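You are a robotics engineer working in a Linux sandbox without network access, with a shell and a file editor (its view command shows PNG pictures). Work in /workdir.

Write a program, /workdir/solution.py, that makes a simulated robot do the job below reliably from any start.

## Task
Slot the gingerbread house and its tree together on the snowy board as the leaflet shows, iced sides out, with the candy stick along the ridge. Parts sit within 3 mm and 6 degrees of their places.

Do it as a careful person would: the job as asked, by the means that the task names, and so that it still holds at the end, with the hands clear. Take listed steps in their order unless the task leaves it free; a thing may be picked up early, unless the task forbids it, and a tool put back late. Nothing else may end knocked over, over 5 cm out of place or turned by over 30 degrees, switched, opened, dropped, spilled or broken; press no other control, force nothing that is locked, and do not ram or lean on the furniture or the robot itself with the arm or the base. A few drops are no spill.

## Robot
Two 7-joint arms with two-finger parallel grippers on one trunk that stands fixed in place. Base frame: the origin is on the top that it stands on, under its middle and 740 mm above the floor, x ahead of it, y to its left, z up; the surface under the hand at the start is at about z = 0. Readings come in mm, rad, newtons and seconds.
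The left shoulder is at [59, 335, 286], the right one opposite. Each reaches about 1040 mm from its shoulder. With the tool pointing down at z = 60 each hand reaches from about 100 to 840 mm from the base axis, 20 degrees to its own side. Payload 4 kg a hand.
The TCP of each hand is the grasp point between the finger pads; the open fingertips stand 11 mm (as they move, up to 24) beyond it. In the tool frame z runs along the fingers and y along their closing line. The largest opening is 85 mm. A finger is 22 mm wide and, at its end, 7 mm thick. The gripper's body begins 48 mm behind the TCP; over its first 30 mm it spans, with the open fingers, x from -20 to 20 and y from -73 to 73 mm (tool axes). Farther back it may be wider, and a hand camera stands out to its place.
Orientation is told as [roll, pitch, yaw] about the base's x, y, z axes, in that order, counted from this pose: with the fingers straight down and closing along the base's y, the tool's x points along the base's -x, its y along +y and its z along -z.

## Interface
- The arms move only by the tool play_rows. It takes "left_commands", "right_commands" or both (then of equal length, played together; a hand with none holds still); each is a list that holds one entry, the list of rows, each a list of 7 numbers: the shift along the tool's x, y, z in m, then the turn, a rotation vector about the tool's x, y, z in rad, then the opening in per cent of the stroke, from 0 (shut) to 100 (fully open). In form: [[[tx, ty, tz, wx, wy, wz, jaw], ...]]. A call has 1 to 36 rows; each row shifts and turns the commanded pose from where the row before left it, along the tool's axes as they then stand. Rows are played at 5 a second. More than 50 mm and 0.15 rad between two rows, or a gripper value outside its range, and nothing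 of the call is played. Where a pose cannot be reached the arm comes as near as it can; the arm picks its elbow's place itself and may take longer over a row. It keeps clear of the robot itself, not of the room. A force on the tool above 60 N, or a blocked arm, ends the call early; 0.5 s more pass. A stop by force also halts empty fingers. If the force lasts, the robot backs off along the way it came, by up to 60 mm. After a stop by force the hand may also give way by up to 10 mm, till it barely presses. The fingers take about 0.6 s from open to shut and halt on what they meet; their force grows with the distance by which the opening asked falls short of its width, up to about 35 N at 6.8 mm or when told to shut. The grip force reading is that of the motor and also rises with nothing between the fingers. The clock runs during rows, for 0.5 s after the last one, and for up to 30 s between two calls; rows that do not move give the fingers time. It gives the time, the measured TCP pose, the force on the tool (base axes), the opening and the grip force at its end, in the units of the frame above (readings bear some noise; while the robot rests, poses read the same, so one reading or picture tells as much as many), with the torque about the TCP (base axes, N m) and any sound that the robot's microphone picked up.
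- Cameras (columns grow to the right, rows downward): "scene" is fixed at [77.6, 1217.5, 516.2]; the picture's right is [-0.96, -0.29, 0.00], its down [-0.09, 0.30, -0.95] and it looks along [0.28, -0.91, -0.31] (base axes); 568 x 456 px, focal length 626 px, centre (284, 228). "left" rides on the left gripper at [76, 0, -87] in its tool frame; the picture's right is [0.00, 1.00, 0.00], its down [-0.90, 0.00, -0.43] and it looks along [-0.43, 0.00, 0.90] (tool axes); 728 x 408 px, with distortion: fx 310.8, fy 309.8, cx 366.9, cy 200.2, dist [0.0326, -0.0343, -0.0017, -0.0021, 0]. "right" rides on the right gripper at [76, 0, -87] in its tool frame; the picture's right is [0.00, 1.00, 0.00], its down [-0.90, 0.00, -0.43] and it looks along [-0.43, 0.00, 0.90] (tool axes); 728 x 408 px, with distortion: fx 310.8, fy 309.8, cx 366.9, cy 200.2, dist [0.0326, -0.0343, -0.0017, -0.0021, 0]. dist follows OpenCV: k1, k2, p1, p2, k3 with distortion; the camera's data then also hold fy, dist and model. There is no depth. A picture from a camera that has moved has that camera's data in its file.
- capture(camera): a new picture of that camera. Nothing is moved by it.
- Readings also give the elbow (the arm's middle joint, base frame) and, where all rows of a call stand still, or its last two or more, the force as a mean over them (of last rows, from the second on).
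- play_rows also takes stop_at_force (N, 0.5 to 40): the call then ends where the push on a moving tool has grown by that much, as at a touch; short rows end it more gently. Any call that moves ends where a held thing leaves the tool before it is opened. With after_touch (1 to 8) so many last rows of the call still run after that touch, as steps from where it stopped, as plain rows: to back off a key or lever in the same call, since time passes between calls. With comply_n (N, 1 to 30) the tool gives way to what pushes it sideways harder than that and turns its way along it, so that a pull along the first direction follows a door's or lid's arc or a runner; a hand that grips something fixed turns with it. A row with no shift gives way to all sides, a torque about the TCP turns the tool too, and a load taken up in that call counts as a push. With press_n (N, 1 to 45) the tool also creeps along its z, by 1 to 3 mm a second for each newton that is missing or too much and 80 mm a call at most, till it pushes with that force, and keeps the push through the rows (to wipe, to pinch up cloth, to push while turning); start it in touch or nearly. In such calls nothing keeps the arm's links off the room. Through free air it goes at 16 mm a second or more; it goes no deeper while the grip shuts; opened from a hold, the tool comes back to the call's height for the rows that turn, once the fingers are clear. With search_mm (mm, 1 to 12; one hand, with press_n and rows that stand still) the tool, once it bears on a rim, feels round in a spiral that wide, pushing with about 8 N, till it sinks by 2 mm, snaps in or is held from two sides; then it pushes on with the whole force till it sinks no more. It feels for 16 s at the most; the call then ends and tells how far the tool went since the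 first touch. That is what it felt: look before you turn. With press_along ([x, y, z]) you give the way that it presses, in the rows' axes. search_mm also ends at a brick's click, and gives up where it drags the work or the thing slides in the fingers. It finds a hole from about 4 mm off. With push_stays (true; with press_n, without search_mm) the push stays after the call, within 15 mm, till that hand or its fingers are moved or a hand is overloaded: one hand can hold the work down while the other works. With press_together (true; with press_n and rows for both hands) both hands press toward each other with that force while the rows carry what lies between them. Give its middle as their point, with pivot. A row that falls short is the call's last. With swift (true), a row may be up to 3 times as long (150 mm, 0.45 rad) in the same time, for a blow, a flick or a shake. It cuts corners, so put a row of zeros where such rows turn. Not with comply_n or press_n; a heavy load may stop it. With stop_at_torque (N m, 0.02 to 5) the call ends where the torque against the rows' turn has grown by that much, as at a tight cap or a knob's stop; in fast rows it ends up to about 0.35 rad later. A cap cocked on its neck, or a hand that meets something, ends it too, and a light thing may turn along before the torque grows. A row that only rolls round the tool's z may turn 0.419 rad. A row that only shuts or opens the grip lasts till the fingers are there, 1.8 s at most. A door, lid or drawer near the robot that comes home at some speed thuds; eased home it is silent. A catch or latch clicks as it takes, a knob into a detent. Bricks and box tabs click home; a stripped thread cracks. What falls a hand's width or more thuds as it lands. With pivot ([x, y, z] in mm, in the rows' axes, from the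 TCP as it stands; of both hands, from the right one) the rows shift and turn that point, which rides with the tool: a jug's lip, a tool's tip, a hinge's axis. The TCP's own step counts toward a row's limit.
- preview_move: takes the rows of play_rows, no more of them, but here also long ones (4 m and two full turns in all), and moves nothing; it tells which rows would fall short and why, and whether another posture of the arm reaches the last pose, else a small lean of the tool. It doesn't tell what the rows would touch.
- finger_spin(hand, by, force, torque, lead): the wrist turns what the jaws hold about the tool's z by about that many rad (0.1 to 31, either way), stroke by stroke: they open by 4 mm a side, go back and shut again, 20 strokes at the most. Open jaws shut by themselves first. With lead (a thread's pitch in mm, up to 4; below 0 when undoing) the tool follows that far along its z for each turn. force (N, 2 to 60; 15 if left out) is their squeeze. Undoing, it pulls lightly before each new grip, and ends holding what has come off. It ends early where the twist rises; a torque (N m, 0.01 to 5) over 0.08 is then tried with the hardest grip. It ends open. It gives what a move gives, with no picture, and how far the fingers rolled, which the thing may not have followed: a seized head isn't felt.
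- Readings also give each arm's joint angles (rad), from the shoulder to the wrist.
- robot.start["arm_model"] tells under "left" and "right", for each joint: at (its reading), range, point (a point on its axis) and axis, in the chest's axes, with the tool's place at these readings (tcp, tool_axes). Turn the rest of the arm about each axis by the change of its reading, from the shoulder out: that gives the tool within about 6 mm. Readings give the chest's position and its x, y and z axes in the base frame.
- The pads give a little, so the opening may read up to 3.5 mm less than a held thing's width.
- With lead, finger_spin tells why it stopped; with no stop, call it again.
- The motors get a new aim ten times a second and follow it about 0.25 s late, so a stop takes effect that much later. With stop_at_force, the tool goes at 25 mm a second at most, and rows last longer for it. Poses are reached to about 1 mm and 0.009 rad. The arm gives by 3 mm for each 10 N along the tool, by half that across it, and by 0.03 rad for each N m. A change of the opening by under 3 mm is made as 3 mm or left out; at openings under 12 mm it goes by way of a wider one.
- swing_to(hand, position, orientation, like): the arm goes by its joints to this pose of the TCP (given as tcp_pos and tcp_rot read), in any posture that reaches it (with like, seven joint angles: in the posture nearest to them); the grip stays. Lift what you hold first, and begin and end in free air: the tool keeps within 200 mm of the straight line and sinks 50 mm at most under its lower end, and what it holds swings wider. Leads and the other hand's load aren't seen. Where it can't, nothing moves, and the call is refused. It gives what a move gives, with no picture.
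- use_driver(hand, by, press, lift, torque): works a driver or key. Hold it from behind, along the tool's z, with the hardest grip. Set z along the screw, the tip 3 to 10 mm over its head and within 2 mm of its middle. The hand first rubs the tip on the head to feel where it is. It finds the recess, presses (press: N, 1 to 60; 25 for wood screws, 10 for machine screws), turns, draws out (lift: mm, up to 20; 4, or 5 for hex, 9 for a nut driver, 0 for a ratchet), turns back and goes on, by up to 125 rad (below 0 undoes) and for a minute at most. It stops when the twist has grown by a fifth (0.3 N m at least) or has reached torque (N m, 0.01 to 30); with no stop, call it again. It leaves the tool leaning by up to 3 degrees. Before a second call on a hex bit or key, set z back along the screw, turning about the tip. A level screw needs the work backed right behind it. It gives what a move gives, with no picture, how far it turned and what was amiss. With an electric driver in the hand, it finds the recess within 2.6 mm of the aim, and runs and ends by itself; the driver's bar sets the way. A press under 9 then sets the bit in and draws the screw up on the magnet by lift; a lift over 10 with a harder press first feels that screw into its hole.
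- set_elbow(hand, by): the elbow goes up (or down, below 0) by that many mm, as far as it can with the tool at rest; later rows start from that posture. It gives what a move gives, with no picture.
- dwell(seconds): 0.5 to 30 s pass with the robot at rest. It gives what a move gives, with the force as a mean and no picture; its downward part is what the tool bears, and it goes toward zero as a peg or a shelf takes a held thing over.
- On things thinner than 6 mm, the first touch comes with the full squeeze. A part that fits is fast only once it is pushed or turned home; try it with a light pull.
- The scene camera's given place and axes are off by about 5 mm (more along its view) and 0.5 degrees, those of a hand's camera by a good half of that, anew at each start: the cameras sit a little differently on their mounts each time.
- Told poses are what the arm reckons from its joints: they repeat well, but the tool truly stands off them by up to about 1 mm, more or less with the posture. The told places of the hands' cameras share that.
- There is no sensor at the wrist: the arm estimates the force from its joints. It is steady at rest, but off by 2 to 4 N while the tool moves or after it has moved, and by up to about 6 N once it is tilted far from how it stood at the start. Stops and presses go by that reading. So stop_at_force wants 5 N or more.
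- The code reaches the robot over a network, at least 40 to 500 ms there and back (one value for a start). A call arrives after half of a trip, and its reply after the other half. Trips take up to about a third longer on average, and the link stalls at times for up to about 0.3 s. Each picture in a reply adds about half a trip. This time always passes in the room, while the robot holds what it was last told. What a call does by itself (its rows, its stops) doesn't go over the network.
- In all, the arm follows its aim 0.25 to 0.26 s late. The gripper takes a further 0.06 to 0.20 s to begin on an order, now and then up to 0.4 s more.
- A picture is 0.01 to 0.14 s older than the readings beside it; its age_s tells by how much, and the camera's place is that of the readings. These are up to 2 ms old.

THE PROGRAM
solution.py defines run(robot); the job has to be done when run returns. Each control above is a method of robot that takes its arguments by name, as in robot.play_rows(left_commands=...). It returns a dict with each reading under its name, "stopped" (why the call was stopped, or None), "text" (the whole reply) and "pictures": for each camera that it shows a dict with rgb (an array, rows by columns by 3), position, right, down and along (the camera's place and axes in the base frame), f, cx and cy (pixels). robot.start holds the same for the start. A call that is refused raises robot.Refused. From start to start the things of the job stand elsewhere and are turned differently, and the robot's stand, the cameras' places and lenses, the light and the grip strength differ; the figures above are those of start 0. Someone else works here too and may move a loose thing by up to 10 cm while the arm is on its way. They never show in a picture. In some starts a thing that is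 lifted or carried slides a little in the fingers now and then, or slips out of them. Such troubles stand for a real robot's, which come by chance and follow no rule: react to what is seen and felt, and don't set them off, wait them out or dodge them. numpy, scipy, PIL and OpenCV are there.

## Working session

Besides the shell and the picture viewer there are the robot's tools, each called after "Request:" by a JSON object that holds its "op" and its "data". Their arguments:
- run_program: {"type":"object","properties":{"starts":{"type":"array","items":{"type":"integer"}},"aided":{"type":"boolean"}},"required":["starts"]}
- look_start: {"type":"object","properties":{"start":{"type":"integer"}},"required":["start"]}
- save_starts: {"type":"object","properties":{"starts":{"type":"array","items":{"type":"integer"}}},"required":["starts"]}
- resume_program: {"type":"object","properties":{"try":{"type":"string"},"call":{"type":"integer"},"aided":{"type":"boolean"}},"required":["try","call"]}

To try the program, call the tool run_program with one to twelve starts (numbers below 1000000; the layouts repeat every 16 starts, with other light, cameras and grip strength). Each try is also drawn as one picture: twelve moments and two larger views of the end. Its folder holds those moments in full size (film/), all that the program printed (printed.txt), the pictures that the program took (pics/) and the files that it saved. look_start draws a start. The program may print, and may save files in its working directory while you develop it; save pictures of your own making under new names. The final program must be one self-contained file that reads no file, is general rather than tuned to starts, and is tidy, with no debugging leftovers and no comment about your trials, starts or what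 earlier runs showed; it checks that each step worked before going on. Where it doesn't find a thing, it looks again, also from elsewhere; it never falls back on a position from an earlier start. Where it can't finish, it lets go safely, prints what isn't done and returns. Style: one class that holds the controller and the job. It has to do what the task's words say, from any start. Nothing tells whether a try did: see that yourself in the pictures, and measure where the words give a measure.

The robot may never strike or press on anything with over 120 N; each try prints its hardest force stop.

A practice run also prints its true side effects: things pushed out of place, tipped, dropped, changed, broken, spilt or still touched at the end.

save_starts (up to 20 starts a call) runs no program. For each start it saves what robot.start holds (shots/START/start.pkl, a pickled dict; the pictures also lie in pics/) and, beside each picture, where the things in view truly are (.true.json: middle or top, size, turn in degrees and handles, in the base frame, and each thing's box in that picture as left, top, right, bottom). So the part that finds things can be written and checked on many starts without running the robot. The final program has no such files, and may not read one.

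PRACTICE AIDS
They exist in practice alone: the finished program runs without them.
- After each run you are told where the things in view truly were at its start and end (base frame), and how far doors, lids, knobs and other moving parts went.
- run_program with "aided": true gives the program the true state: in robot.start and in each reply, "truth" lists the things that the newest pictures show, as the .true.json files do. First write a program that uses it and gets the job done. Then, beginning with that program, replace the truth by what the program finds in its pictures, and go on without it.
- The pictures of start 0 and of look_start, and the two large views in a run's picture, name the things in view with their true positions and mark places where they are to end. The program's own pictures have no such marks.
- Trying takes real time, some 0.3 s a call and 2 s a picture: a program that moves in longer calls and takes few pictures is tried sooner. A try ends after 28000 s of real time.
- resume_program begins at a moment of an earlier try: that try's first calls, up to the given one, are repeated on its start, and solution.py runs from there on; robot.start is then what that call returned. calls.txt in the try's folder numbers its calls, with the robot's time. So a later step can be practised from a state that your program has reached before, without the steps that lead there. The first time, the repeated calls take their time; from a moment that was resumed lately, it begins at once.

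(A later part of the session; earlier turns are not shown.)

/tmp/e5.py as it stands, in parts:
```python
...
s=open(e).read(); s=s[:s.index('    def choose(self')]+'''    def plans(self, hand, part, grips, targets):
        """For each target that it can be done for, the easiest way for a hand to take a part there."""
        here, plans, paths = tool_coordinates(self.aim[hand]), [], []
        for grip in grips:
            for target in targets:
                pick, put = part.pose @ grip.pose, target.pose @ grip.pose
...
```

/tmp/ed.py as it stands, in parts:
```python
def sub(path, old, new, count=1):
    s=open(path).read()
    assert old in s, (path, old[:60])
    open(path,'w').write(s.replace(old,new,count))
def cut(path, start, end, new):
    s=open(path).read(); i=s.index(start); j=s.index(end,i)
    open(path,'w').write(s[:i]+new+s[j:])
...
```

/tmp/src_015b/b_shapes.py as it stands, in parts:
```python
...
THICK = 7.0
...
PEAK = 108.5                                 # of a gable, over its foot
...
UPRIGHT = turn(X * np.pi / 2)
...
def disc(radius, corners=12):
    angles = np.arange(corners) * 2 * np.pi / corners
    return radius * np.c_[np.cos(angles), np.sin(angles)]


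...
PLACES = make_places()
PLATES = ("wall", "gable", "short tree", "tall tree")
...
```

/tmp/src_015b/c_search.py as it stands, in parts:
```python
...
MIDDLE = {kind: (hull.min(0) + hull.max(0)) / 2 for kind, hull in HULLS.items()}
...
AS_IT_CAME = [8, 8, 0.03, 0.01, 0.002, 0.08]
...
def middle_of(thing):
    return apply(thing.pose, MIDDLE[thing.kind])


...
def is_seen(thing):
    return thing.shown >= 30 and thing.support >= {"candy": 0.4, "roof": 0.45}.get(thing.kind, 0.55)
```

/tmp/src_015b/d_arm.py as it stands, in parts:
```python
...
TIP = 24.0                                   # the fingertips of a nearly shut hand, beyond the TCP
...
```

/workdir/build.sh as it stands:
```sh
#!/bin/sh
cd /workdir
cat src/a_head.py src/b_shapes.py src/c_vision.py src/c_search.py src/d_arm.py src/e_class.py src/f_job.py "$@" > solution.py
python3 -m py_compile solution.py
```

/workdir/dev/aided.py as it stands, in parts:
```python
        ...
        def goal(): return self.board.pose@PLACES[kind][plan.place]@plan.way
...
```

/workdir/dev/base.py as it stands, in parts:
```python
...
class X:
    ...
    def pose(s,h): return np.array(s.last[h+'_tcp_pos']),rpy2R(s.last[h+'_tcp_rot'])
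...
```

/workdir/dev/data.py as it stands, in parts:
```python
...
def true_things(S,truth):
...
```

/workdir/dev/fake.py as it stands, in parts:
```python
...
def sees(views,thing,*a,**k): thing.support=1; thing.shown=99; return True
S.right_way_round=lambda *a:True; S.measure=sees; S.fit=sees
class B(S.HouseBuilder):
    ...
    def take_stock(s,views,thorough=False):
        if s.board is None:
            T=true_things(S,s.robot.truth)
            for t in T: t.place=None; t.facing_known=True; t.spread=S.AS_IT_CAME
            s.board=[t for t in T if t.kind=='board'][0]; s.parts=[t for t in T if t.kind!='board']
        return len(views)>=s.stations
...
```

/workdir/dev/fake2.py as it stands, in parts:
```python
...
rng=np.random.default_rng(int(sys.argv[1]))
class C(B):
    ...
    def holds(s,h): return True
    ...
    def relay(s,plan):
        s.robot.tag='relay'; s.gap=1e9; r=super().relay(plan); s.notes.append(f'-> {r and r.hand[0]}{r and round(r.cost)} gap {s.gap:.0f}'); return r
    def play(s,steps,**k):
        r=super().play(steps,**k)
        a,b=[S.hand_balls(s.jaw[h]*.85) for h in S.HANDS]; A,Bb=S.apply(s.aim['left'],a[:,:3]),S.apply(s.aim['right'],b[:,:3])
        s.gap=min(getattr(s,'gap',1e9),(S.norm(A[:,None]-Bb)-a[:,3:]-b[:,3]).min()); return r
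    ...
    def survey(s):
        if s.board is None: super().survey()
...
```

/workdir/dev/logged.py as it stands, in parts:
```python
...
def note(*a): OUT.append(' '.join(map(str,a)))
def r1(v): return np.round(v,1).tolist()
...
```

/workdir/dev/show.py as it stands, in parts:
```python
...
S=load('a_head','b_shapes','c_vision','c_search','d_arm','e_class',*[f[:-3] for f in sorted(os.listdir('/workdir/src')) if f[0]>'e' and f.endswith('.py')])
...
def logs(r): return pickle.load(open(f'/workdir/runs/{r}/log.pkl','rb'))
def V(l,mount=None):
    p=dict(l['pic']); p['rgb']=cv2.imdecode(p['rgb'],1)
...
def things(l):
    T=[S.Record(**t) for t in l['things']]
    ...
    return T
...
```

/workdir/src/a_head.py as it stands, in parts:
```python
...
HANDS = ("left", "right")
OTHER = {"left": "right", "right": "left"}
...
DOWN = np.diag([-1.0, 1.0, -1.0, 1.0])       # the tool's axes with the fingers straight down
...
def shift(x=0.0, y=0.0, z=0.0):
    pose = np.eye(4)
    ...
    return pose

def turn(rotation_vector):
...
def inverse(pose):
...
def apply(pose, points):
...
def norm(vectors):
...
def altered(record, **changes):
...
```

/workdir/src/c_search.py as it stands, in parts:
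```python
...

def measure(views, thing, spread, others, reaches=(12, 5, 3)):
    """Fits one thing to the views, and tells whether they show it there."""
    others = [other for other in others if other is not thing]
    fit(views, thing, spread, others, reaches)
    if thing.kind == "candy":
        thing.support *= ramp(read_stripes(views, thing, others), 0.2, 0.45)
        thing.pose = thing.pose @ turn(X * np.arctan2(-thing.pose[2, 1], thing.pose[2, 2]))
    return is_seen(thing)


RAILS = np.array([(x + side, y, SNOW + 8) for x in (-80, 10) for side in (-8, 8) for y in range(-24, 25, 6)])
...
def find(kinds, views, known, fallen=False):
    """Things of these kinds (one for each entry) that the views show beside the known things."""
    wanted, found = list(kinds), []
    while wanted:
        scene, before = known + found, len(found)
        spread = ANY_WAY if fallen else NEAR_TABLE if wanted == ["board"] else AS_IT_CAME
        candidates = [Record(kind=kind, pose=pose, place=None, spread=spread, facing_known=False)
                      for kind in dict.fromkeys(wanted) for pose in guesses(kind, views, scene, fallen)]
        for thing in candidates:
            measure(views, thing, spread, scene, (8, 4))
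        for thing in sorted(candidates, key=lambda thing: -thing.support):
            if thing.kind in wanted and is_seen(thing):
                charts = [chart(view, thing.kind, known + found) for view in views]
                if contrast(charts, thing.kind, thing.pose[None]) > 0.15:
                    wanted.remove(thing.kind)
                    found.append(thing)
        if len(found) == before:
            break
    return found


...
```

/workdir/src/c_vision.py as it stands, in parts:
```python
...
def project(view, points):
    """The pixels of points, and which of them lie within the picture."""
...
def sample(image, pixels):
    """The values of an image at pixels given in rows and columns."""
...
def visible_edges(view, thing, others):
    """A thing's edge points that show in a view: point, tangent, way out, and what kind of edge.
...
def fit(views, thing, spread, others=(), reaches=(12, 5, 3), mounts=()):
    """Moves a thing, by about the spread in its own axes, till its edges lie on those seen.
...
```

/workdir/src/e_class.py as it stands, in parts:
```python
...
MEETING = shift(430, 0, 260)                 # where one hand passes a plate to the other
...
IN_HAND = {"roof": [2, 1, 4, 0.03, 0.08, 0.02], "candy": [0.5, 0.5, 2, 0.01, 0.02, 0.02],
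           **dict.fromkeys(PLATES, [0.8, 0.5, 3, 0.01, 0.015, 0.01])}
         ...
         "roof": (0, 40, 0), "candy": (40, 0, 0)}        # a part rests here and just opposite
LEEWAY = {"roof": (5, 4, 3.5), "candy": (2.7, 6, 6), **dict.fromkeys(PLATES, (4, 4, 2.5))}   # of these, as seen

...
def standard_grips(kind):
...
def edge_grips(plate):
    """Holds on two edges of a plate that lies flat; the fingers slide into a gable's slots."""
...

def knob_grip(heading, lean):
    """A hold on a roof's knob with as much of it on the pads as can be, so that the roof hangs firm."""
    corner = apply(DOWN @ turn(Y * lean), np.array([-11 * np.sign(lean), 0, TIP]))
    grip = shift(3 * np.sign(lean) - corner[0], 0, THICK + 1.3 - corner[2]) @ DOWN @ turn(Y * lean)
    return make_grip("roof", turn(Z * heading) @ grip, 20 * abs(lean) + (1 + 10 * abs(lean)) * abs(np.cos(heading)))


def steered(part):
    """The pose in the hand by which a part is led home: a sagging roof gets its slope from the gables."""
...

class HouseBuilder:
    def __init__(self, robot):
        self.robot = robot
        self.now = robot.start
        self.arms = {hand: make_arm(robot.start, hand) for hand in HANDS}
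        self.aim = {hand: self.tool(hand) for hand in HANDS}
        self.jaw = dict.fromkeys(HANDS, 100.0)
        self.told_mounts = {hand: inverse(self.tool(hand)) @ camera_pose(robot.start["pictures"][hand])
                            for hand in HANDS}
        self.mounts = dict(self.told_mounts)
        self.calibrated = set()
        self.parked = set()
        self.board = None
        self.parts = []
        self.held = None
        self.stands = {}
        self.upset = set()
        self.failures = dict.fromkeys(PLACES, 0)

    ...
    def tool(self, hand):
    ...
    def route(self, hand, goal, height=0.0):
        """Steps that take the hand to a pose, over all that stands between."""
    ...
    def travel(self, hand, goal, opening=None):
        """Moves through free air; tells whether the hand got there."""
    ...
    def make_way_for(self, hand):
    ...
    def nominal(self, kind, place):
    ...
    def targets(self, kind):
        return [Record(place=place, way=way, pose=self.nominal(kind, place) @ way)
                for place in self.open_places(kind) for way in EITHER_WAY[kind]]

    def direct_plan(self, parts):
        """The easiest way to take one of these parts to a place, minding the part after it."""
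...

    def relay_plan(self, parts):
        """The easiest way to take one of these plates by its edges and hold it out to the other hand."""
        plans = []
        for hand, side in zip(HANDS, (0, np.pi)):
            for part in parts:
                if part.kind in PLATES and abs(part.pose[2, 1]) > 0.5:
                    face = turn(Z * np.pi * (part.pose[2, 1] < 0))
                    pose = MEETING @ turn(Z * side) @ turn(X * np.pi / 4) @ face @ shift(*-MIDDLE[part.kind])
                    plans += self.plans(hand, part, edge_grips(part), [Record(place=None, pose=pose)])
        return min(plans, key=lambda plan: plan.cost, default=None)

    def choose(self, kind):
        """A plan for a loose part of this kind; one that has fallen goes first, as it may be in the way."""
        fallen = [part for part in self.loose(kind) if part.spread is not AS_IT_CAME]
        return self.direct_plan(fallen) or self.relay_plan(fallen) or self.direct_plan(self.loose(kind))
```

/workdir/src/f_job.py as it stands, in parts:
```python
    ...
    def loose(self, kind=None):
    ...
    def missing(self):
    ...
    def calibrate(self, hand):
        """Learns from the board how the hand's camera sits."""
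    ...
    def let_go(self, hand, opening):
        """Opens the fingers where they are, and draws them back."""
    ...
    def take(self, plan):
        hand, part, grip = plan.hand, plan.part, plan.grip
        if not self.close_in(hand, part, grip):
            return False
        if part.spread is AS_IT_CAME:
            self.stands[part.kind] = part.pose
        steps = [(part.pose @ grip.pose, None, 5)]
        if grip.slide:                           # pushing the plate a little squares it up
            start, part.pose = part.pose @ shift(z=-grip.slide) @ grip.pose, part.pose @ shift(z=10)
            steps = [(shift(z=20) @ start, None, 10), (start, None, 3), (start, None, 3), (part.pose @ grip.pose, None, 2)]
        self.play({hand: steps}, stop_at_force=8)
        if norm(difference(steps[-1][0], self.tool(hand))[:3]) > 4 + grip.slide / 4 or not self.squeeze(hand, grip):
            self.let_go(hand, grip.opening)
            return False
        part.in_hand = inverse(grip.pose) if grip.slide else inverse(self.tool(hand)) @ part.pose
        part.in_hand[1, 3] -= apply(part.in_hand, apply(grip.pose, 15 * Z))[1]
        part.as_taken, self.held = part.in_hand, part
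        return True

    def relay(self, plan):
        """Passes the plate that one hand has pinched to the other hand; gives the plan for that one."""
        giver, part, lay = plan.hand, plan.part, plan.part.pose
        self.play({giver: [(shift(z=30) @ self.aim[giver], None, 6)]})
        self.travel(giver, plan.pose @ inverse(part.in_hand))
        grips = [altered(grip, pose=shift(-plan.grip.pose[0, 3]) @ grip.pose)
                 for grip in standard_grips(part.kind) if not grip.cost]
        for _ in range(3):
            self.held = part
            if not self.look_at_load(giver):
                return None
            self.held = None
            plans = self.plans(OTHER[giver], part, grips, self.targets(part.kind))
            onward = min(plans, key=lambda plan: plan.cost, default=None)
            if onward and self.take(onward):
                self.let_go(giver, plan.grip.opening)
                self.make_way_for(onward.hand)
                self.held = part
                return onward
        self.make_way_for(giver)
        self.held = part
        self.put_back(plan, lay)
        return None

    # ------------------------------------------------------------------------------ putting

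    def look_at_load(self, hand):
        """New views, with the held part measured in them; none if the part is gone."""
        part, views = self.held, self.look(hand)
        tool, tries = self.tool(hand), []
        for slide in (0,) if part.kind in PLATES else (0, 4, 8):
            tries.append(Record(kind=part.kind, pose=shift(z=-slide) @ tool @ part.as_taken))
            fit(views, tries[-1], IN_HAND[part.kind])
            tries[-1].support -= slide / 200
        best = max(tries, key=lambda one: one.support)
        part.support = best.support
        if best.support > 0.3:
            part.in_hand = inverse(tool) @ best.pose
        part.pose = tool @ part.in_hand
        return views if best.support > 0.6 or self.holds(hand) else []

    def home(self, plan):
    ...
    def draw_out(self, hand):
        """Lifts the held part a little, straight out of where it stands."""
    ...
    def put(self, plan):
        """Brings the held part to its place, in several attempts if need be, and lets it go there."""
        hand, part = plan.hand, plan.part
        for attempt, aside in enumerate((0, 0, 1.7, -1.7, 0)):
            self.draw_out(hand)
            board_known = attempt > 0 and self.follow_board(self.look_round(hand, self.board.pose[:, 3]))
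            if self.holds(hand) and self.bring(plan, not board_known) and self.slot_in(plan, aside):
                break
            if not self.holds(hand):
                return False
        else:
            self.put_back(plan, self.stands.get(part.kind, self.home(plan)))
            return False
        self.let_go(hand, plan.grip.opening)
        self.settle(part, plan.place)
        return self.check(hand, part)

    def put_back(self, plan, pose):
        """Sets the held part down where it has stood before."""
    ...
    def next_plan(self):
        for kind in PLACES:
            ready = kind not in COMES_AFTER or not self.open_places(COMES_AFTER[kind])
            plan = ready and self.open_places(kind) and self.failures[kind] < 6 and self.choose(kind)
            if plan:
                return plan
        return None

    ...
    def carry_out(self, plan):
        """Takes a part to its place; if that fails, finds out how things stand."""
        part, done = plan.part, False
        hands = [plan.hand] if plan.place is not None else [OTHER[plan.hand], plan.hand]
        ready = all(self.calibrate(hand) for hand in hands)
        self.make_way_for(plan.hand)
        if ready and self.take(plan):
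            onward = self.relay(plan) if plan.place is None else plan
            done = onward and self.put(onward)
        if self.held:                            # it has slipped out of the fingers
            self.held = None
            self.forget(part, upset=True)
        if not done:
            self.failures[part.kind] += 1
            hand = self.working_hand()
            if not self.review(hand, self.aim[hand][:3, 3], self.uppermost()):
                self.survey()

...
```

View /tmp/v.png

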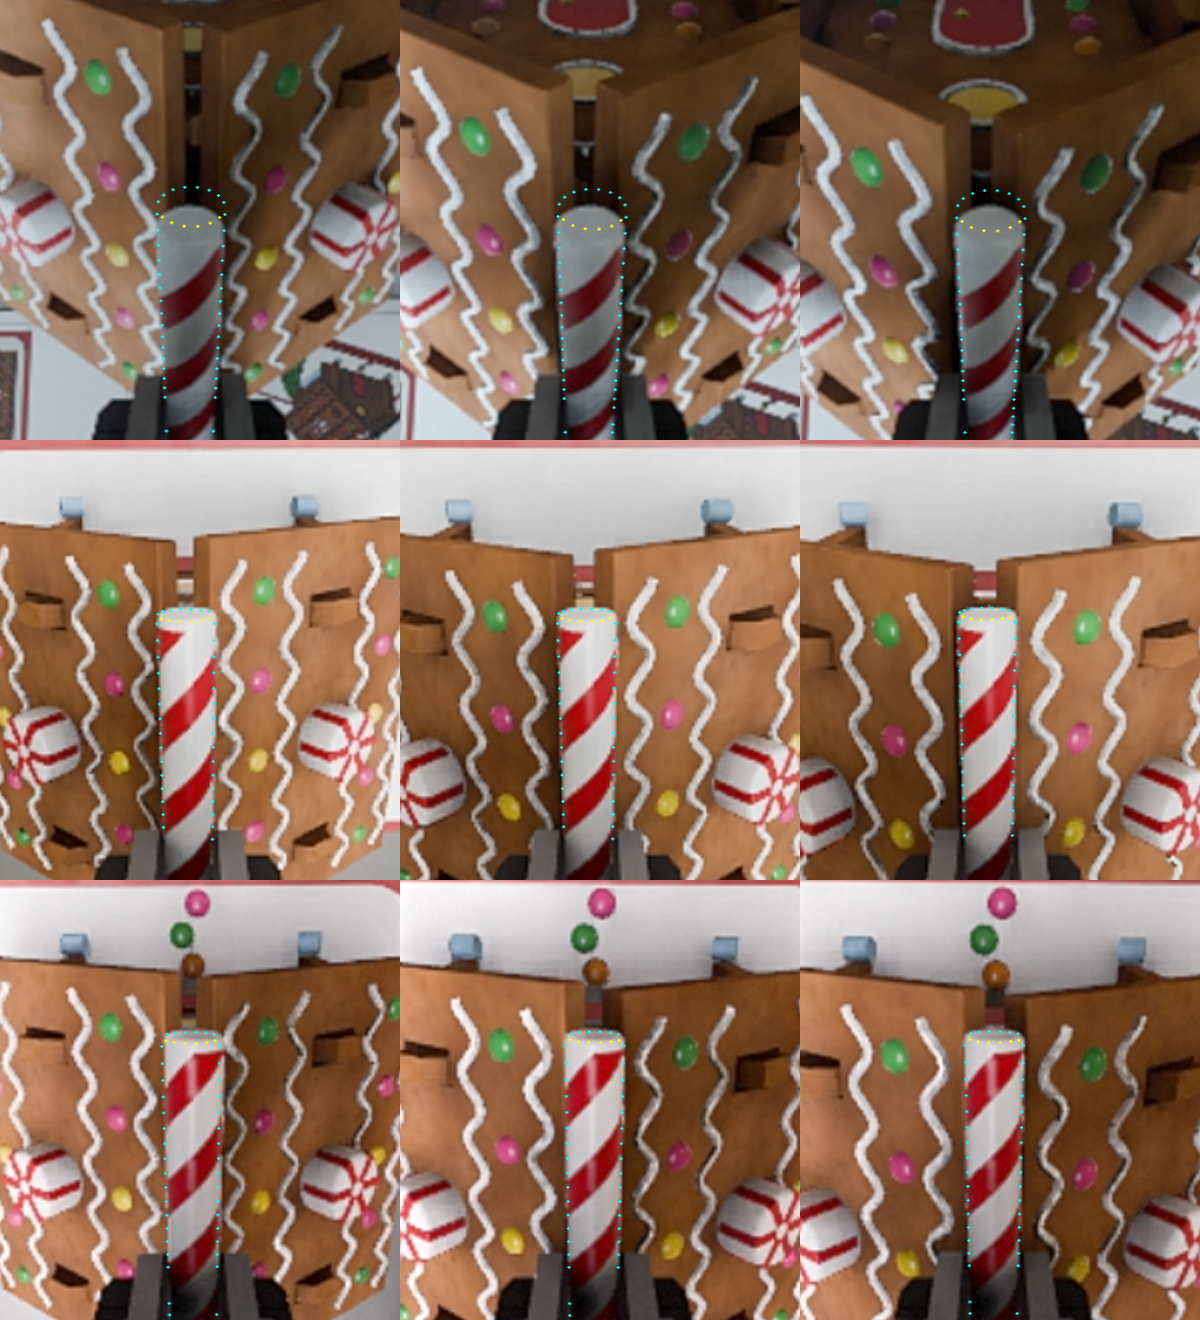

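```bash
cd /workdir && cp -r src /tmp/src_020 && cat /tmp/ed.py && python3 - <<'EOF'
exec(open('/tmp/ed.py').read())
sub(c,'''def measure(views, thing''','''def read_ends(views, candy):
    """Shifts the candy stick along itself till its ends meet the brown of the roofs behind them."""
    moves = np.arange(-11, 11.1, 0.25)
    rise = np.zeros(len(moves) - 16)
    for view in views:
        edges = visible_edges(view, candy, [])
        for end in (-1, 1):
            rim = edges[(edges[:, 0] * end > 54.9) & (edges[:, 9] > 0), :3]
            if len(rim) > 2:
                pixels = project(view, apply(candy.pose, rim + moves[:, None, None] * X))[0]
                brown = sample(view.colours["brown"], pixels).mean(1)
                rise += end * np.correlate(brown, np.sign(np.arange(-8, 9)) / 8, "valid")
    if rise.max() > 0.3:
        candy.pose = candy.pose @ shift(moves[8 + rise.argmax()])
    return rise.max()


def measure(views, thing''')
EOF
cat > /tmp/t18.py <<'EOF'
import sys; sys.path.insert(0,'/workdir/dev')
from show import *
import glob,os
np.random.seed(0)
for r in sorted(glob.glob('runs/01[2459]*')+glob.glob('runs/02*')):
    r=os.path.basename(r); L=logs(r); out=[]
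    for l in L:
        T=[t for t in true_things(S,l['truth']) if t.kind=='candy']; C=[t for t in things(l) if t.kind=='candy']
        if not T or not C or T[0].pose[2,3]<100 or l['tag'] not in('bring','slot_in','check'): continue
        c=C[0]
        if not l['held'] and l['tag']=='check':
            if S.norm(l['tool'][:2,3]-c.pose[:2,3])>55: continue
            B=[t for t in things(l) if t.kind=='board'][0]; v=V(l); b=B.pose.copy(); S.fit([v],B,S.UNMOVED,things(l),(5,3)); c.pose=B.pose@S.inverse(b)@c.pose
            TB=[t for t in true_things(S,l['truth']) if t.kind=='board'][0]; m=S.apply(B.pose@S.inverse(TB.pose),T[0].pose[:3,3])
        else:
            v=V(l); m=T[0].pose[:3,3]
            if l['held']: S.fit([v],c,S.IN_HAND['candy'])
        e0=c.pose[:3,0]@(c.pose[:3,3]-m); c.pose=c.pose@S.shift(np.random.uniform(-3,3)); p=S.read_ends([v],c); e1=c.pose[:3,0]@(c.pose[:3,3]-m)
        sg=np.sign(c.pose[:3,0]@l['tool'][:3,0]) if l['held'] else 1
        out.append(f"{l['tag'][0]}{e0*sg:.1f}>{e1*sg:.1f}/{p:.1f}")
    print(r[4:],' '.join(out[:5]))
EOF
python3 /tmp/t18.py
```

```text
def sub(path, old, new, count=1):
    s=open(path).read()
    assert old in s, (path, old[:60])
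    open(path,'w').write(s.replace(old,new,count))
def cut(path, start, end, new):
    s=open(path).read(); i=s.index(start); j=s.index(end,i)
    open(path,'w').write(s[:i]+new+s[j:])
a='src/a_head.py'; b='src/b_shapes.py'; e='src/e_class.py'; f='src/f_job.py'; c='src/c_search.py'; v='src/c_vision.py'; d='src/d_arm.py'
start16 
start17 c0.2>1.2/0.4 c30.9>32.2/0.3
start18 c0.3>0.4/0.7
start19 c-0.9>-0.4/0.6
start20 c-0.1>0.2/0.7
start21 
start22 
start23 c0.7>0.3/0.6
start24 b-1.5>-1.1/0.9 b-1.0>-0.4/0.8 s-1.5>-1.0/0.9 c1.1>0.4/0.3 b-1.6>-1.4/0.8
start28 b-0.9>-2.6/0.0 b-2.1>-0.3/0.4 s-2.4>-0.0/0.5 c-1.1>1.2/0.5 b0.6>-1.7/0.4
start29 
start24 b0.3>0.6/0.8 b-0.1>0.4/0.8 s-0.3>0.4/0.8 c-0.7>-0.3/0.7 b0.8>2.0/0.6
start25 b-0.0>0.3/1.0 b-0.4>0.2/0.8 s-0.1>0.8/0.9 c0.0>-0.7/0.6 b-0.3>0.0/0.8
start26 b-0.8>-0.4/0.9 b-0.2>0.4/0.9 s-0.8>-0.4/0.9 c0.9>0.1/0.8 b-0.4>-0.4/0.7
start27 b-0.7>0.4/0.7 b-0.3>0.6/0.7 s-0.3>0.7/0.6 c-0.7>-0.8/0.7 b-0.0>0.3/0.7
start29 b-0.3>-0.1/0.9 b-0.0>0.3/0.9 s0.3>0.7/0.9 c-0.7>-0.8/0.9 b-0.2>0.0/0.8
start30 
start1 b-0.3>0.5/0.7 b-0.4>0.2/0.8 s-0.4>0.3/0.7 c1.1>1.2/0.6 b0.6>1.2/0.5
start30 b3.7>1.2/0.8 b4.5>2.8/0.9 s4.6>3.6/0.7 c-2.7>-5.6/0.2 b4.1>1.3/0.6
start31 b0.0>0.5/0.8 b-0.3>0.1/0.8 s-0.5>-0.2/0.8 c-0.6>-0.9/0.6 b-0.3>-0.1/0.7
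start32 b-0.9>-2.8/0.0 b-1.2>0.4/0.3 s-1.7>0.3/0.5 c-1.3>-0.3/0.6 b-1.3>1.5/0.5
start33 b1.5>2.1/0.0 b1.3>1.4/0.6 s1.2>1.6/0.7 c-0.3>-0.1/0.8 b-0.7>-0.4/0.6
start34 b-0.6>-0.0/0.8 b-0.3>-0.0/0.7 s-0.3>0.3/0.6 c1.0>-0.1/0.8 b-0.9>-0.5/0.8
start35 b-0.4>-0.2/0.9 b-0.2>0.3/0.8 s-0.2>0.1/0.9 c-0.4>-0.5/0.9 b0.2>0.2/0.4
```

```bash
cd /workdir && python3 - <<'EOF'
exec(open('/tmp/ed.py').read())
cut(c,'def read_ends','def measure(views','''def read_ends(views, candy):
    """Shifts the candy stick along itself till its white ends meet the brown of the roofs behind them."""
    moves = np.arange(-11, 11.1, 0.25)
    match = np.zeros(len(moves))
    for view in views:
        edges = visible_edges(view, candy, [])
        for end in (-1, 1):
            rim = edges[(edges[:, 0] * end > 54.9) & (edges[:, 9] > 0), :3]
            if len(rim) > 2:
                pixels = project(view, apply(candy.pose, rim + moves[:, None, None] * X))[0]
                white = sample(view.image, pixels)[..., 2].mean(1)
                brown = sample(view.colours["brown"], pixels).mean(1)
                fall, rise = (np.correlate(np.pad(values, span, "edge"), np.sign(np.arange(-span, span + 1)) * end / span)
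                              for values, span in [(-white / white.max(), 3), (brown, 14)])
                match += np.maximum(fall, 0) * rise
    if match.max() > 0.04:
        candy.pose = candy.pose @ shift(moves[match.argmax()])
    return match.max()


''')
EOF
sed -i 's|{p:.1f}")|{p:.2f}")|' /tmp/t18.py; python3 /tmp/t18.py
```

```text
start16 
start17 c0.2>0.7/0.14 c30.9>29.7/0.04
start18 c0.3>1.4/0.22
start19 c-0.9>-0.6/0.18
start20 c-0.1>0.5/0.21
start21 
start22 
start23 c0.7>1.8/0.19
start24 b-1.5>-1.4/0.25 b-1.0>-0.9/0.25 s-1.5>-1.5/0.21 c1.1>0.2/0.08 b-1.6>-1.9/0.36
start28 b-0.9>-2.6/0.00 b-2.1>-0.6/0.10 s-2.4>-0.3/0.15 c-1.1>1.0/0.16 b0.6>-1.2/0.08
start29 
start24 b0.3>0.4/0.21 b-0.1>0.2/0.29 s-0.3>-0.1/0.26 c-0.7>-0.0/0.25 b0.8>1.3/0.16
start25 b-0.0>0.1/0.38 b-0.4>-0.3/0.31 s-0.1>0.3/0.27 c0.0>-0.2/0.22 b-0.3>0.0/0.27
start26 b-0.8>-0.4/0.38 b-0.2>-0.1/0.35 s-0.8>-0.6/0.29 c0.9>0.1/0.36 b-0.4>-0.6/0.12
start27 b-0.7>0.2/0.31 b-0.3>0.3/0.32 s-0.3>0.2/0.29 c-0.7>-0.5/0.22 b-0.0>-0.5/0.11
start29 b-0.3>-0.1/0.37 b-0.0>0.1/0.36 s0.3>0.4/0.33 c-0.7>-0.8/0.36 b-0.2>-0.2/0.25
start30 
start1 b-0.3>0.2/0.27 b-0.4>-0.0/0.33 s-0.4>-0.2/0.23 c1.1>0.2/0.19 b0.6>0.7/0.14
start30 b3.7>0.7/0.42 b4.5>2.1/0.49 s4.6>2.8/0.36 c-2.7>0.4/0.09 b4.1>0.8/0.10
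start31 b0.0>0.3/0.46 b-0.3>-0.1/0.45 s-0.5>-0.2/0.46 c-0.6>-0.6/0.15 b-0.3>-2.1/0.12
start32 b-0.9>-2.8/0.00 b-1.2>0.4/0.05 s-1.7>0.1/0.12 c-1.3>-0.6/0.18 b-1.3>2.0/0.14
start33 b1.5>2.1/0.00 b1.3>1.1/0.18 s1.2>1.3/0.23 c-0.3>0.4/0.32 b-0.7>-0.9/0.15
start34 b-0.6>-0.3/0.35 b-0.3>-0.3/0.25 s-0.3>0.1/0.24 c1.0>-0.1/0.32 b-0.9>-1.0/0.16
start35 b-0.4>-0.2/0.37 b-0.2>0.0/0.30 s-0.2>-0.2/0.39 c-0.4>-0.5/0.35 b0.2>0.4/0.08
```

```bash
cd /workdir && python3 - <<'EOF'
exec(open('/tmp/ed.py').read())
sub(c,'''    if match.max() > 0.04:
        candy.pose = candy.pose @ shift(moves[match.argmax()])
    return match.max()
''','''    if match.max() > 0.06:
        candy.pose = candy.pose @ shift(moves[match.argmax()])
''')
sub(c,'''thing.pose[2, 2]))
    return is_seen(thing)''','''thing.pose[2, 2]))
        if thing.pose[2, 3] > PEAK:
            read_ends(views, thing)
    return is_seen(thing)''')
sub(c,'''place=None, spread=spread, facing_known=False)''','''place=None, spread=spread, facing_known=False, hemmed_in=False)''')
sub(f,'''        part.support = best.support
        if best.support > 0.3:
''','''        part.support = best.support
        if best.support > 0.3:
            if part.kind == "candy":
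                read_ends(views, best)
''')
sub(e,'"candy": (2.7, 6, 6)','"candy": (2.5, 6, 6)')
sub(e,'''def knob_grip(''','''def face_touches(plate):
    """Ways to set the fingertips on the middle of a plate that lies flat."""
    middle = shift(*MIDDLE[plate.kind]) @ turn(Z * np.pi * (plate.pose[2, 1] > 0)) @ UPRIGHT
    return [Record(pose=middle @ turn(Z * heading) @ DOWN @ shift(z=-TIP - THICK / 2), cost=0, opening=12.0)
            for heading in np.arange(8) * np.pi / 4]


def knob_grip(''')
sub(e,'self.stands = {}','self.stands = {kind: [] for kind in PLACES}')
sub(e,'''return [Record(place=place, way=way, pose=self.nominal(kind, place) @ way)''','''return [Record(action=self.fetch, place=place, way=way, pose=self.nominal(kind, place) @ way)''')
cut(e,'    def relay_plan','        return self.direct_plan(fallen)','''    def relay_plan(self, plate):
        """The easiest way to take a flat plate by its edges and hold it out to the other hand."""
        face, plans = turn(Z * np.pi * (plate.pose[2, 1] < 0)), []
        for hand, side in zip(HANDS, (0, np.pi)):
            pose = MEETING @ turn(Z * side) @ turn(X * np.pi / 4) @ face @ shift(*-MIDDLE[plate.kind])
            plans += self.plans(hand, plate, edge_grips(plate), [Record(action=self.relay, place=None, pose=pose)])
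        return cheapest(plans)

    def drag_plan(self, plate):
        """The easiest way to draw a flat plate away from the holders and the parts round it."""
        crowd = [pose[:2, 3] for poses in self.stands.values() for pose in poses]
        crowd += [middle_of(other)[:2] for other in self.parts if other is not plate]
        moves = disc(40)
        room = norm(middle_of(plate)[:2] + moves[:, None] - np.array(crowd + [(0, 0)])).min(1)
        target = Record(action=self.drag, place=None, pose=shift(*moves[room.argmax()]) @ plate.pose)
        return cheapest([plan for hand in HANDS for plan in self.plans(hand, plate, face_touches(plate), [target])])

    def choose(self, kind):
        """A plan for a loose part of this kind; one that has fallen goes first, as it may be in the way."""
        fallen = [part for part in self.loose(kind) if part.spread is not AS_IT_CAME]
        plan = self.direct_plan(fallen)
        for part in fallen:
            if kind in PLATES and abs(part.pose[2, 1]) > 0.5:
                plan = plan or (not part.hemmed_in and self.relay_plan(part)) or self.drag_plan(part)
''')
sub(e,'return self.direct_plan(fallen) or self.relay_plan(fallen) or self.direct_plan(self.loose(kind))','return plan or self.direct_plan(self.loose(kind))')
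sub(e,'''class HouseBuilder:''','''def cheapest(plans):
    return min(plans, key=lambda plan: plan.cost, default=None)


class HouseBuilder:''')
sub(f,'self.stands[part.kind] = part.pose','self.stands[part.kind].append(part.pose)')
sub(f,'self.stands.get(part.kind, self.home(plan))','([self.home(plan)] + self.stands[part.kind])[-1]')
cut(f,'    def relay(self, plan):','    # ------------------------------------------------------------------------------ putting','''    def fetch(self, plan):
        return self.take(plan) and self.put(plan)

    def relay(self, plan):
        """Lifts a flat plate by its edges and passes it to the other hand, which puts it in place."""
        giver, part = plan.hand, plan.part
        part.hemmed_in = True
        if not self.take(plan):
            return False
        lay = part.pose
        self.play({giver: [(shift(z=30) @ self.aim[giver], None, 6)]})
        if self.holds(giver):
            self.travel(giver, plan.pose @ inverse(part.in_hand))
        grips = [altered(grip, pose=shift(-plan.grip.pose[0, 3]) @ grip.pose)
                 for grip in standard_grips(part.kind) if not grip.cost]
        for _ in range(3):
            self.held = part
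            if not self.look_at_load(giver):
                self.held, part.pose = None, lay
                return False
            self.held = None
            onward = cheapest(self.plans(OTHER[giver], part, grips, self.targets(part.kind)))
            if onward and self.take(onward):
                self.let_go(giver, plan.grip.opening)
                self.make_way_for(onward.hand)
                self.held = part
                return self.put(onward)
        self.make_way_for(giver)
        self.held = part
        self.put_back(plan, lay)
        return False

    def drag(self, plan):
        """Draws a flat plate into the open with the fingertips lightly on its face."""
        hand, part, (start, end) = plan.hand, plan.part, plan.ends
        self.travel(hand, shift(z=20) @ start, plan.grip.opening)
        self.play({hand: [(shift(z=6) @ start, None, 5), (shift(z=-6) @ start, None, 2)]}, stop_at_force=5)
        move = end @ inverse(start)
        self.play({hand: [(move @ self.aim[hand], None, 4)]}, press_n=4)
        self.play({hand: [(shift(z=40) @ self.tool(hand), None, 20)]})
        part.pose, part.hemmed_in = move @ part.pose, False
        return False

''')
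cut(f,'''        part, done = plan.part, False''','''        if self.held:                            # it has''','''        part = plan.part
        ready = all(self.calibrate(hand) for hand in [OTHER[plan.hand]] * (plan.action == self.relay) + [plan.hand])
        self.make_way_for(plan.hand)
        done = ready and plan.action(plan)
''')
sub(f,'"""Takes a part to its place; if that fails, finds out how things stand."""','"""Acts on a plan; if its part is not in place after that, finds out how things stand."""')
sub(f,'self.failures[kind] < 6','self.failures[kind] < 8')
EOF
sed -i 's/t.facing_known=True;/t.facing_known=True; t.hemmed_in=False;/' dev/fake.py
sed -i "s/s.notes.append(f'-> {r and r.hand\[0\]}{r and round(r.cost)} gap {s.gap:.0f}')/s.notes.append(f'-> {r}')/" dev/fake2.py
sed -i "s/^traced('relay'.*/traced('relay',lambda s,r,p:''); traced('drag',lambda s,r,p:r1((p.ends[1]-p.ends[0])[:3,3]))/" dev/logged.py
cat > dev/drop.py <<'EOF'

# ---- development only: lets go of parts soon after the lift, to rehearse the recovery; builds nothing
_Base=Logged
class Logged(_Base):
    def drop(s,plan):
        h=plan.hand; kind=plan.part.kind; goal=shift(z=150)@s.home(plan); s.draw_out(h)
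        steps=s.route(h,goal@inverse(steered(plan.part))); k=s.rng.integers(*DROP_STEPS); steps=steps[:k]
        s.play({h:steps or [(s.aim[h],None,5)]}); was=s.jaw[h]*.85; here=s.aim[h]
        side=shift(*s.rng.normal(0,6,2))@turn(0*Z)@here@turn(s.rng.normal(0,.12,3)); s.play({h:[(shift(z=12)@side,None,20)]}); here=s.aim[h]
        s.play({h:[(here,was+20,5)]+[(here,None,5)]*3}); s.play({h:[(shift(z=30)@here,None,15)]}); s.play({h:[(s.aim[h],was,5)]*3})
        note('DROPPED',kind,k,r1(here[:3,3]))
    def put(s,plan):
        if s.state=='drop': s.drop(plan); s.state='recover'; s.look_at_load(plan.hand); return False
        s.draw_out(plan.hand); s.travel(plan.hand,shift(z=60)@plan.ends[1]@shift(z=-60))
        if not s.look_at_load(plan.hand): return False
        s.put_back(plan,s.stands[plan.part.kind][-1]); s.state='ok'; plan.part.spread=AS_IT_CAME; plan.part.pose=s.stands[plan.part.kind][-1]; return True
    def build(s):
        s.rng=np.random.default_rng(int(abs(s.robot.start['pictures']['left']['rgb'].astype(int).sum()))%9973)
        s.survey()
        for kind in s.rng.permutation(DROP_KINDS):
            kind=str(kind); s.state='drop'; s.failures[kind]=0; t=s.now['t']; story=[]
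            while s.state!='ok' and s.failures[kind]<8 and (plan:=s.choose(kind)):
                if s.state!='drop' and plan.part.spread is AS_IT_CAME and s.missing(): break
                story.append(f"{plan.action.__name__}@{s.robot.n}/{np.degrees(np.arccos(plan.part.pose[2,2])):.0f}"); s.carry_out(plan)
            print(kind,s.state,round(s.now['t']-t),*story[1:],end='; ')
DROP_KINDS=['wall','gable','short tree','tall tree','candy','roof']; DROP_STEPS=(0,4)
EOF
python3 dev/fake.py 2 0 5 && python3 dev/fake2.py 1 4 && ./build.sh dev/logged.py dev/drop.py
```

```text
Traceback (most recent call last):
  File "/workdir/dev/fake.py", line 65, in <module>
    with contextlib.redirect_stdout(o): b.build()
                                        ~~~~~~~^^
  File "S", line 1591, in build
  File "S", line 1571, in carry_out
  File "S", line 1391, in fetch
  File "S", line 1505, in put
  File "S", line 1470, in bring
  File "S", line 1447, in look_at_load
  File "S", line 625, in read_ends
  File "S", line 345, in visible_edges
AttributeError: 'NoneType' object has no attribute 'pose'
```

```bash
cd /workdir && sed -i 's/^S.right_way_round=lambda \*a:True;/S.read_ends=S.right_way_round=lambda *a:True;/' dev/fake.py && python3 dev/fake.py 2 0 5 && python3 dev/fake2.py 1 4 && ./build.sh dev/logged.py dev/drop.py
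```

```text
0 t 311 {'joint': (0.15, 'wall', 'r7'), 'miss': (-0.0, 'tall tree', ''), 'leaf': (69.09, 'tall tree', '')} r4/0 r7/0 r5/0 r5/0 r15/18 r22/28 r18/20 r4/0 r5/0 
5 t 325 {'joint': (0.1, 'candy', 'l4'), 'miss': (-0.0, 'tall tree', ''), 'leaf': (62.75, 'gable', '')} r4/0 r7/0 r5/0 r7/0 r11/18 l12/0 l21/0 l4/0 l5/0 
0 wall {'joint': (0.23, 'wall', 'l7'), 'leaf': (62.79, 'relay', '')} l4/90 -> True r4/0 []
1 gable {'joint': (-0.17, 'relay', 'l7'), 'leaf': (57.68, 'relay', '')} r3/0 r7/0 r4/90 -> True r13/0 []
2 short tree {'joint': (0.23, 'short tree', 'r7'), 'leaf': (65.56, 'relay', '')} r6/90 -> True []
3 tall tree {'joint': (0.19, 'relay', 'l6'), 'leaf': (60.38, 'relay', '')} l4/0 l6/90 -> True []
```

Request:
{"op": "run_program", "data": {"starts": [0,3,6], "aided": true}}

```text
start 0: the program ran to its end; ended at 575 s after 370 calls; force stops 0; side effects: none; picture: runs/021_start0/film.png
truly, at the start (base frame, mm): snowy cake board middle [460.0, 23.0, 11.0], turned 39.0 degrees; gingerbread side wall middle [677.0, -136.0, 38.0], turned 132.0 degrees; gingerbread gable middle [561.0, -239.0, 62.0], turned 132.0 degrees; gingerbread roof middle [735.0, -261.0, 18.0], turned 132.0 degrees; short biscuit tree middle [621.0, -186.0, 40.0], turned 132.0 degrees; gingerbread side wall middle [336.0, 209.0, 38.0], turned 135.0 degrees; gingerbread gable middle [226.0, 99.0, 62.0], turned 135.0 degrees; gingerbread roof middle [214.0, 274.0, 18.0], turned 135.0 degrees; tall biscuit tree middle [283.0, 156.0, 51.0], turned 135.0 degrees; candy stick middle [127.0, 191.0, 25.0], turned -136.0 degrees; second gingerbread board middle [237.0, 194.0, 12.0], turned 135.0 degrees
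truly, at the end (base frame, mm): snowy cake board middle [460.0, 23.0, 11.0], turned 39.0 degrees; gingerbread side wall middle [677.0, -135.0, 38.0], turned 132.0 degrees; gingerbread gable middle [561.0, -239.0, 62.0], turned 132.0 degrees; gingerbread roof middle [736.0, -265.0, 18.0], turned 123.0 degrees; short biscuit tree middle [607.0, -146.0, 40.0], turned 161.0 degrees; gingerbread side wall middle [340.0, 205.0, 49.0], turned 142.0 degrees; gingerbread gable middle [226.0, 99.0, 62.0], turned 134.0 degrees; gingerbread roof middle [215.0, 274.0, 18.0], turned 135.0 degrees; tall biscuit tree middle [357.0, 80.0, 7.0], turned -75.0 degrees; candy stick middle [139.0, 236.0, 13.0], turned 35.0 degrees; second gingerbread board middle [237.0, 194.0, 12.0], turned 135.0 degrees
wall ok 111 fetch@48/82 fetch@65/0; tall tree recover 31; short tree ok 132 method@132/89; gable ok 112 method@216/105; candy recover 63 fetch@290/0; roof ok 102 fetch@352/0;

start 3: the program ran to its end; ended at 530 s after 330 calls; force stops 1, the hardest at 60 N; side effects: gh stick on the floor; gh gable1 is still touched; picture: runs/021_start3/film.png
truly, at the start (base frame, mm): snowy cake board middle [486.0, 28.0, 11.0], turned -62.0 degrees; gingerbread side wall middle [371.0, -173.0, 38.0], turned 45.0 degrees; gingerbread gable middle [262.0, -64.0, 62.0], turned 45.0 degrees; gingerbread roof middle [151.0, -153.0, 18.0], turned -131.0 degrees; short biscuit tree middle [318.0, -120.0, 40.0], turned 45.0 degrees; gingerbread side wall middle [704.0, 159.0, 38.0], turned 45.0 degrees; gingerbread gable middle [594.0, 269.0, 62.0], turned 45.0 degrees; gingerbread roof middle [778.0, 308.0, 18.0], turned 73.0 degrees; tall biscuit tree middle [651.0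, 212.0, 51.0], turned 45.0 degrees; candy stick middle [686.0, 368.0, 25.0], turned 135.0 degrees; first gingerbread board middle [272.0, -159.0, 10.0], turned 45.0 degrees; gingerbread leaflet middle [275.0, 235.0, 133.0], turned 37.0 degrees
truly, at the end (base frame, mm): snowy cake board middle [486.0, 28.0, 11.0], turned -62.0 degrees; gingerbread side wall middle [351.0, -174.0, 38.0], turned 42.0 degrees; gingerbread gable middle [233.0, 15.0, 9.0], turned 38.0 degrees; gingerbread roof middle [129.0, -188.0, 18.0], turned 82.0 degrees; short biscuit tree middle [306.0, -118.0, 40.0], turned -138.0 degrees; gingerbread side wall middle [704.0, 159.0, 38.0], turned 45.0 degrees; gingerbread gable middle [506.0, 78.0, 186.0], turned 118.0 degrees; gingerbread roof middle [778.0, 308.0, 18.0], turned 73.0 degrees; tall biscuit tree middle [562.0, 159.0, 20.0], turned -151.0 degrees; gingerbread leaflet middle [275.0, 235.0, 133.0], turned 37.0 degrees; second gingerbread board middle [689.0, 258.0, 12.0], turned 45.0 degrees; first gingerbread board middle [257.0, -154.0, 10.0], turned 42.0 degrees
tall tree recover 58; candy recover 74; solution.py:611: RuntimeWarning: divide by zero encountered in divide
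  stripe = np.cos(np.angle(spiral / wave)) > 0.5
roof recover 85; short tree ok 185 method@206/99; File "solution.py", line 1659, in run
    try: b.build()
         ~~~~~~~^^
  File "solution.py", line 1688, in build
    story.append(f"{plan.action.__name__}@{s.robot.n}/{np.degrees(np.arccos(plan.part.pose[2,2])):.0f}"); s.carry_out(plan)
                                                                                                          ~~~~~~~~~~~^^^^^^
  File "solution.py", line 1571, in carry_out
    done = ready and plan.action(plan)
                     ~~~~~~~~~~~^^^^^^
  File "solution.py", line 1391, in fetch
    return self.take(plan) and self.put(plan)
                               ~~~~~~~~^^^^^^
  File "solution.py", line 1680, in put
    s.put_back(plan,s.stands[plan.part.kind][-1]); s.state='ok'; plan.part.spread=AS_IT_CAME; plan.part.pose=s.stands[plan.part.kind][-1]; return True
                    ~~~~~~~~~~~~~~~~~~~~~~~~^^^^
IndexError: list index out of range

start 6: the program ran to its end; ended at 861 s after 456 calls; force stops 0; side effects: none; picture: runs/021_start6/film.png
truly, at the start (base frame, mm): snowy cake board middle [473.0, 10.0, 11.0], turned 131.0 degrees; gingerbread side wall middle [668.0, -129.0, 38.0], turned 135.0 degrees; gingerbread gable middle [559.0, -239.0, 62.0], turned 135.0 degrees; gingerbread roof middle [778.0, -214.0, 18.0], turned -48.0 degrees; short biscuit tree middle [616.0, -182.0, 40.0], turned 135.0 degrees; gingerbread side wall middle [336.0, 209.0, 38.0], turned 135.0 degrees; gingerbread gable middle [226.0, 99.0, 62.0], turned 135.0 degrees; gingerbread roof middle [201.0, 276.0, 18.0], turned -121.0 degrees; tall biscuit tree middle [283.0, 156.0, 51.0], turned 135.0 degrees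; candy stick middle [127.0, 191.0, 25.0], turned -135.0 degrees; gingerbread leaflet middle [262.0, -223.0, 133.0], turned 137.0 degrees; first gingerbread board middle [655.0, -228.0, 10.0], turned 135.0 degrees; second gingerbread board middle [237.0, 194.0, 12.0], turned 135.0 degrees
truly, at the end (base frame, mm): snowy cake board middle [473.0, 10.0, 11.0], turned 131.0 degrees; gingerbread side wall middle [642.0, -91.0, 46.0], turned 148.0 degrees; gingerbread gable middle [559.0, -239.0, 62.0], turned 135.0 degrees; gingerbread roof middle [778.0, -214.0, 18.0], turned -48.0 degrees; short biscuit tree middle [549.0, -92.0, 33.0], turned -13.0 degrees; gingerbread side wall middle [342.0, 218.0, 38.0], turned 136.0 degrees; gingerbread gable middle [226.0, 98.0, 73.0], turned 135.0 degrees; gingerbread roof middle [222.0, 250.0, 18.0], turned -129.0 degrees; tall biscuit tree middle [291.0, 165.0, 51.0], turned 137.0 degrees; candy stick middle [209.0, 163.0, 13.0], turned -131.0 degrees; second gingerbread board middle [241.0, 199.0, 12.0], turned 136.0 degrees; gingerbread leaflet middle [262.0, -223.0, 133.0], turned 137.0 degrees
tall tree ok 283 method@50/75 method@63/74 method@76/74 method@89/74; short tree recover 44; wall recover 253 fetch@194/13 fetch@212/14 fetch@230/14 fetch@248/14 fetch@266/14 fetch@284/14 fetch@302/14; gable ok 139 method@345/91; roof ok 82 fetch@412/0; candy recover 42;
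```

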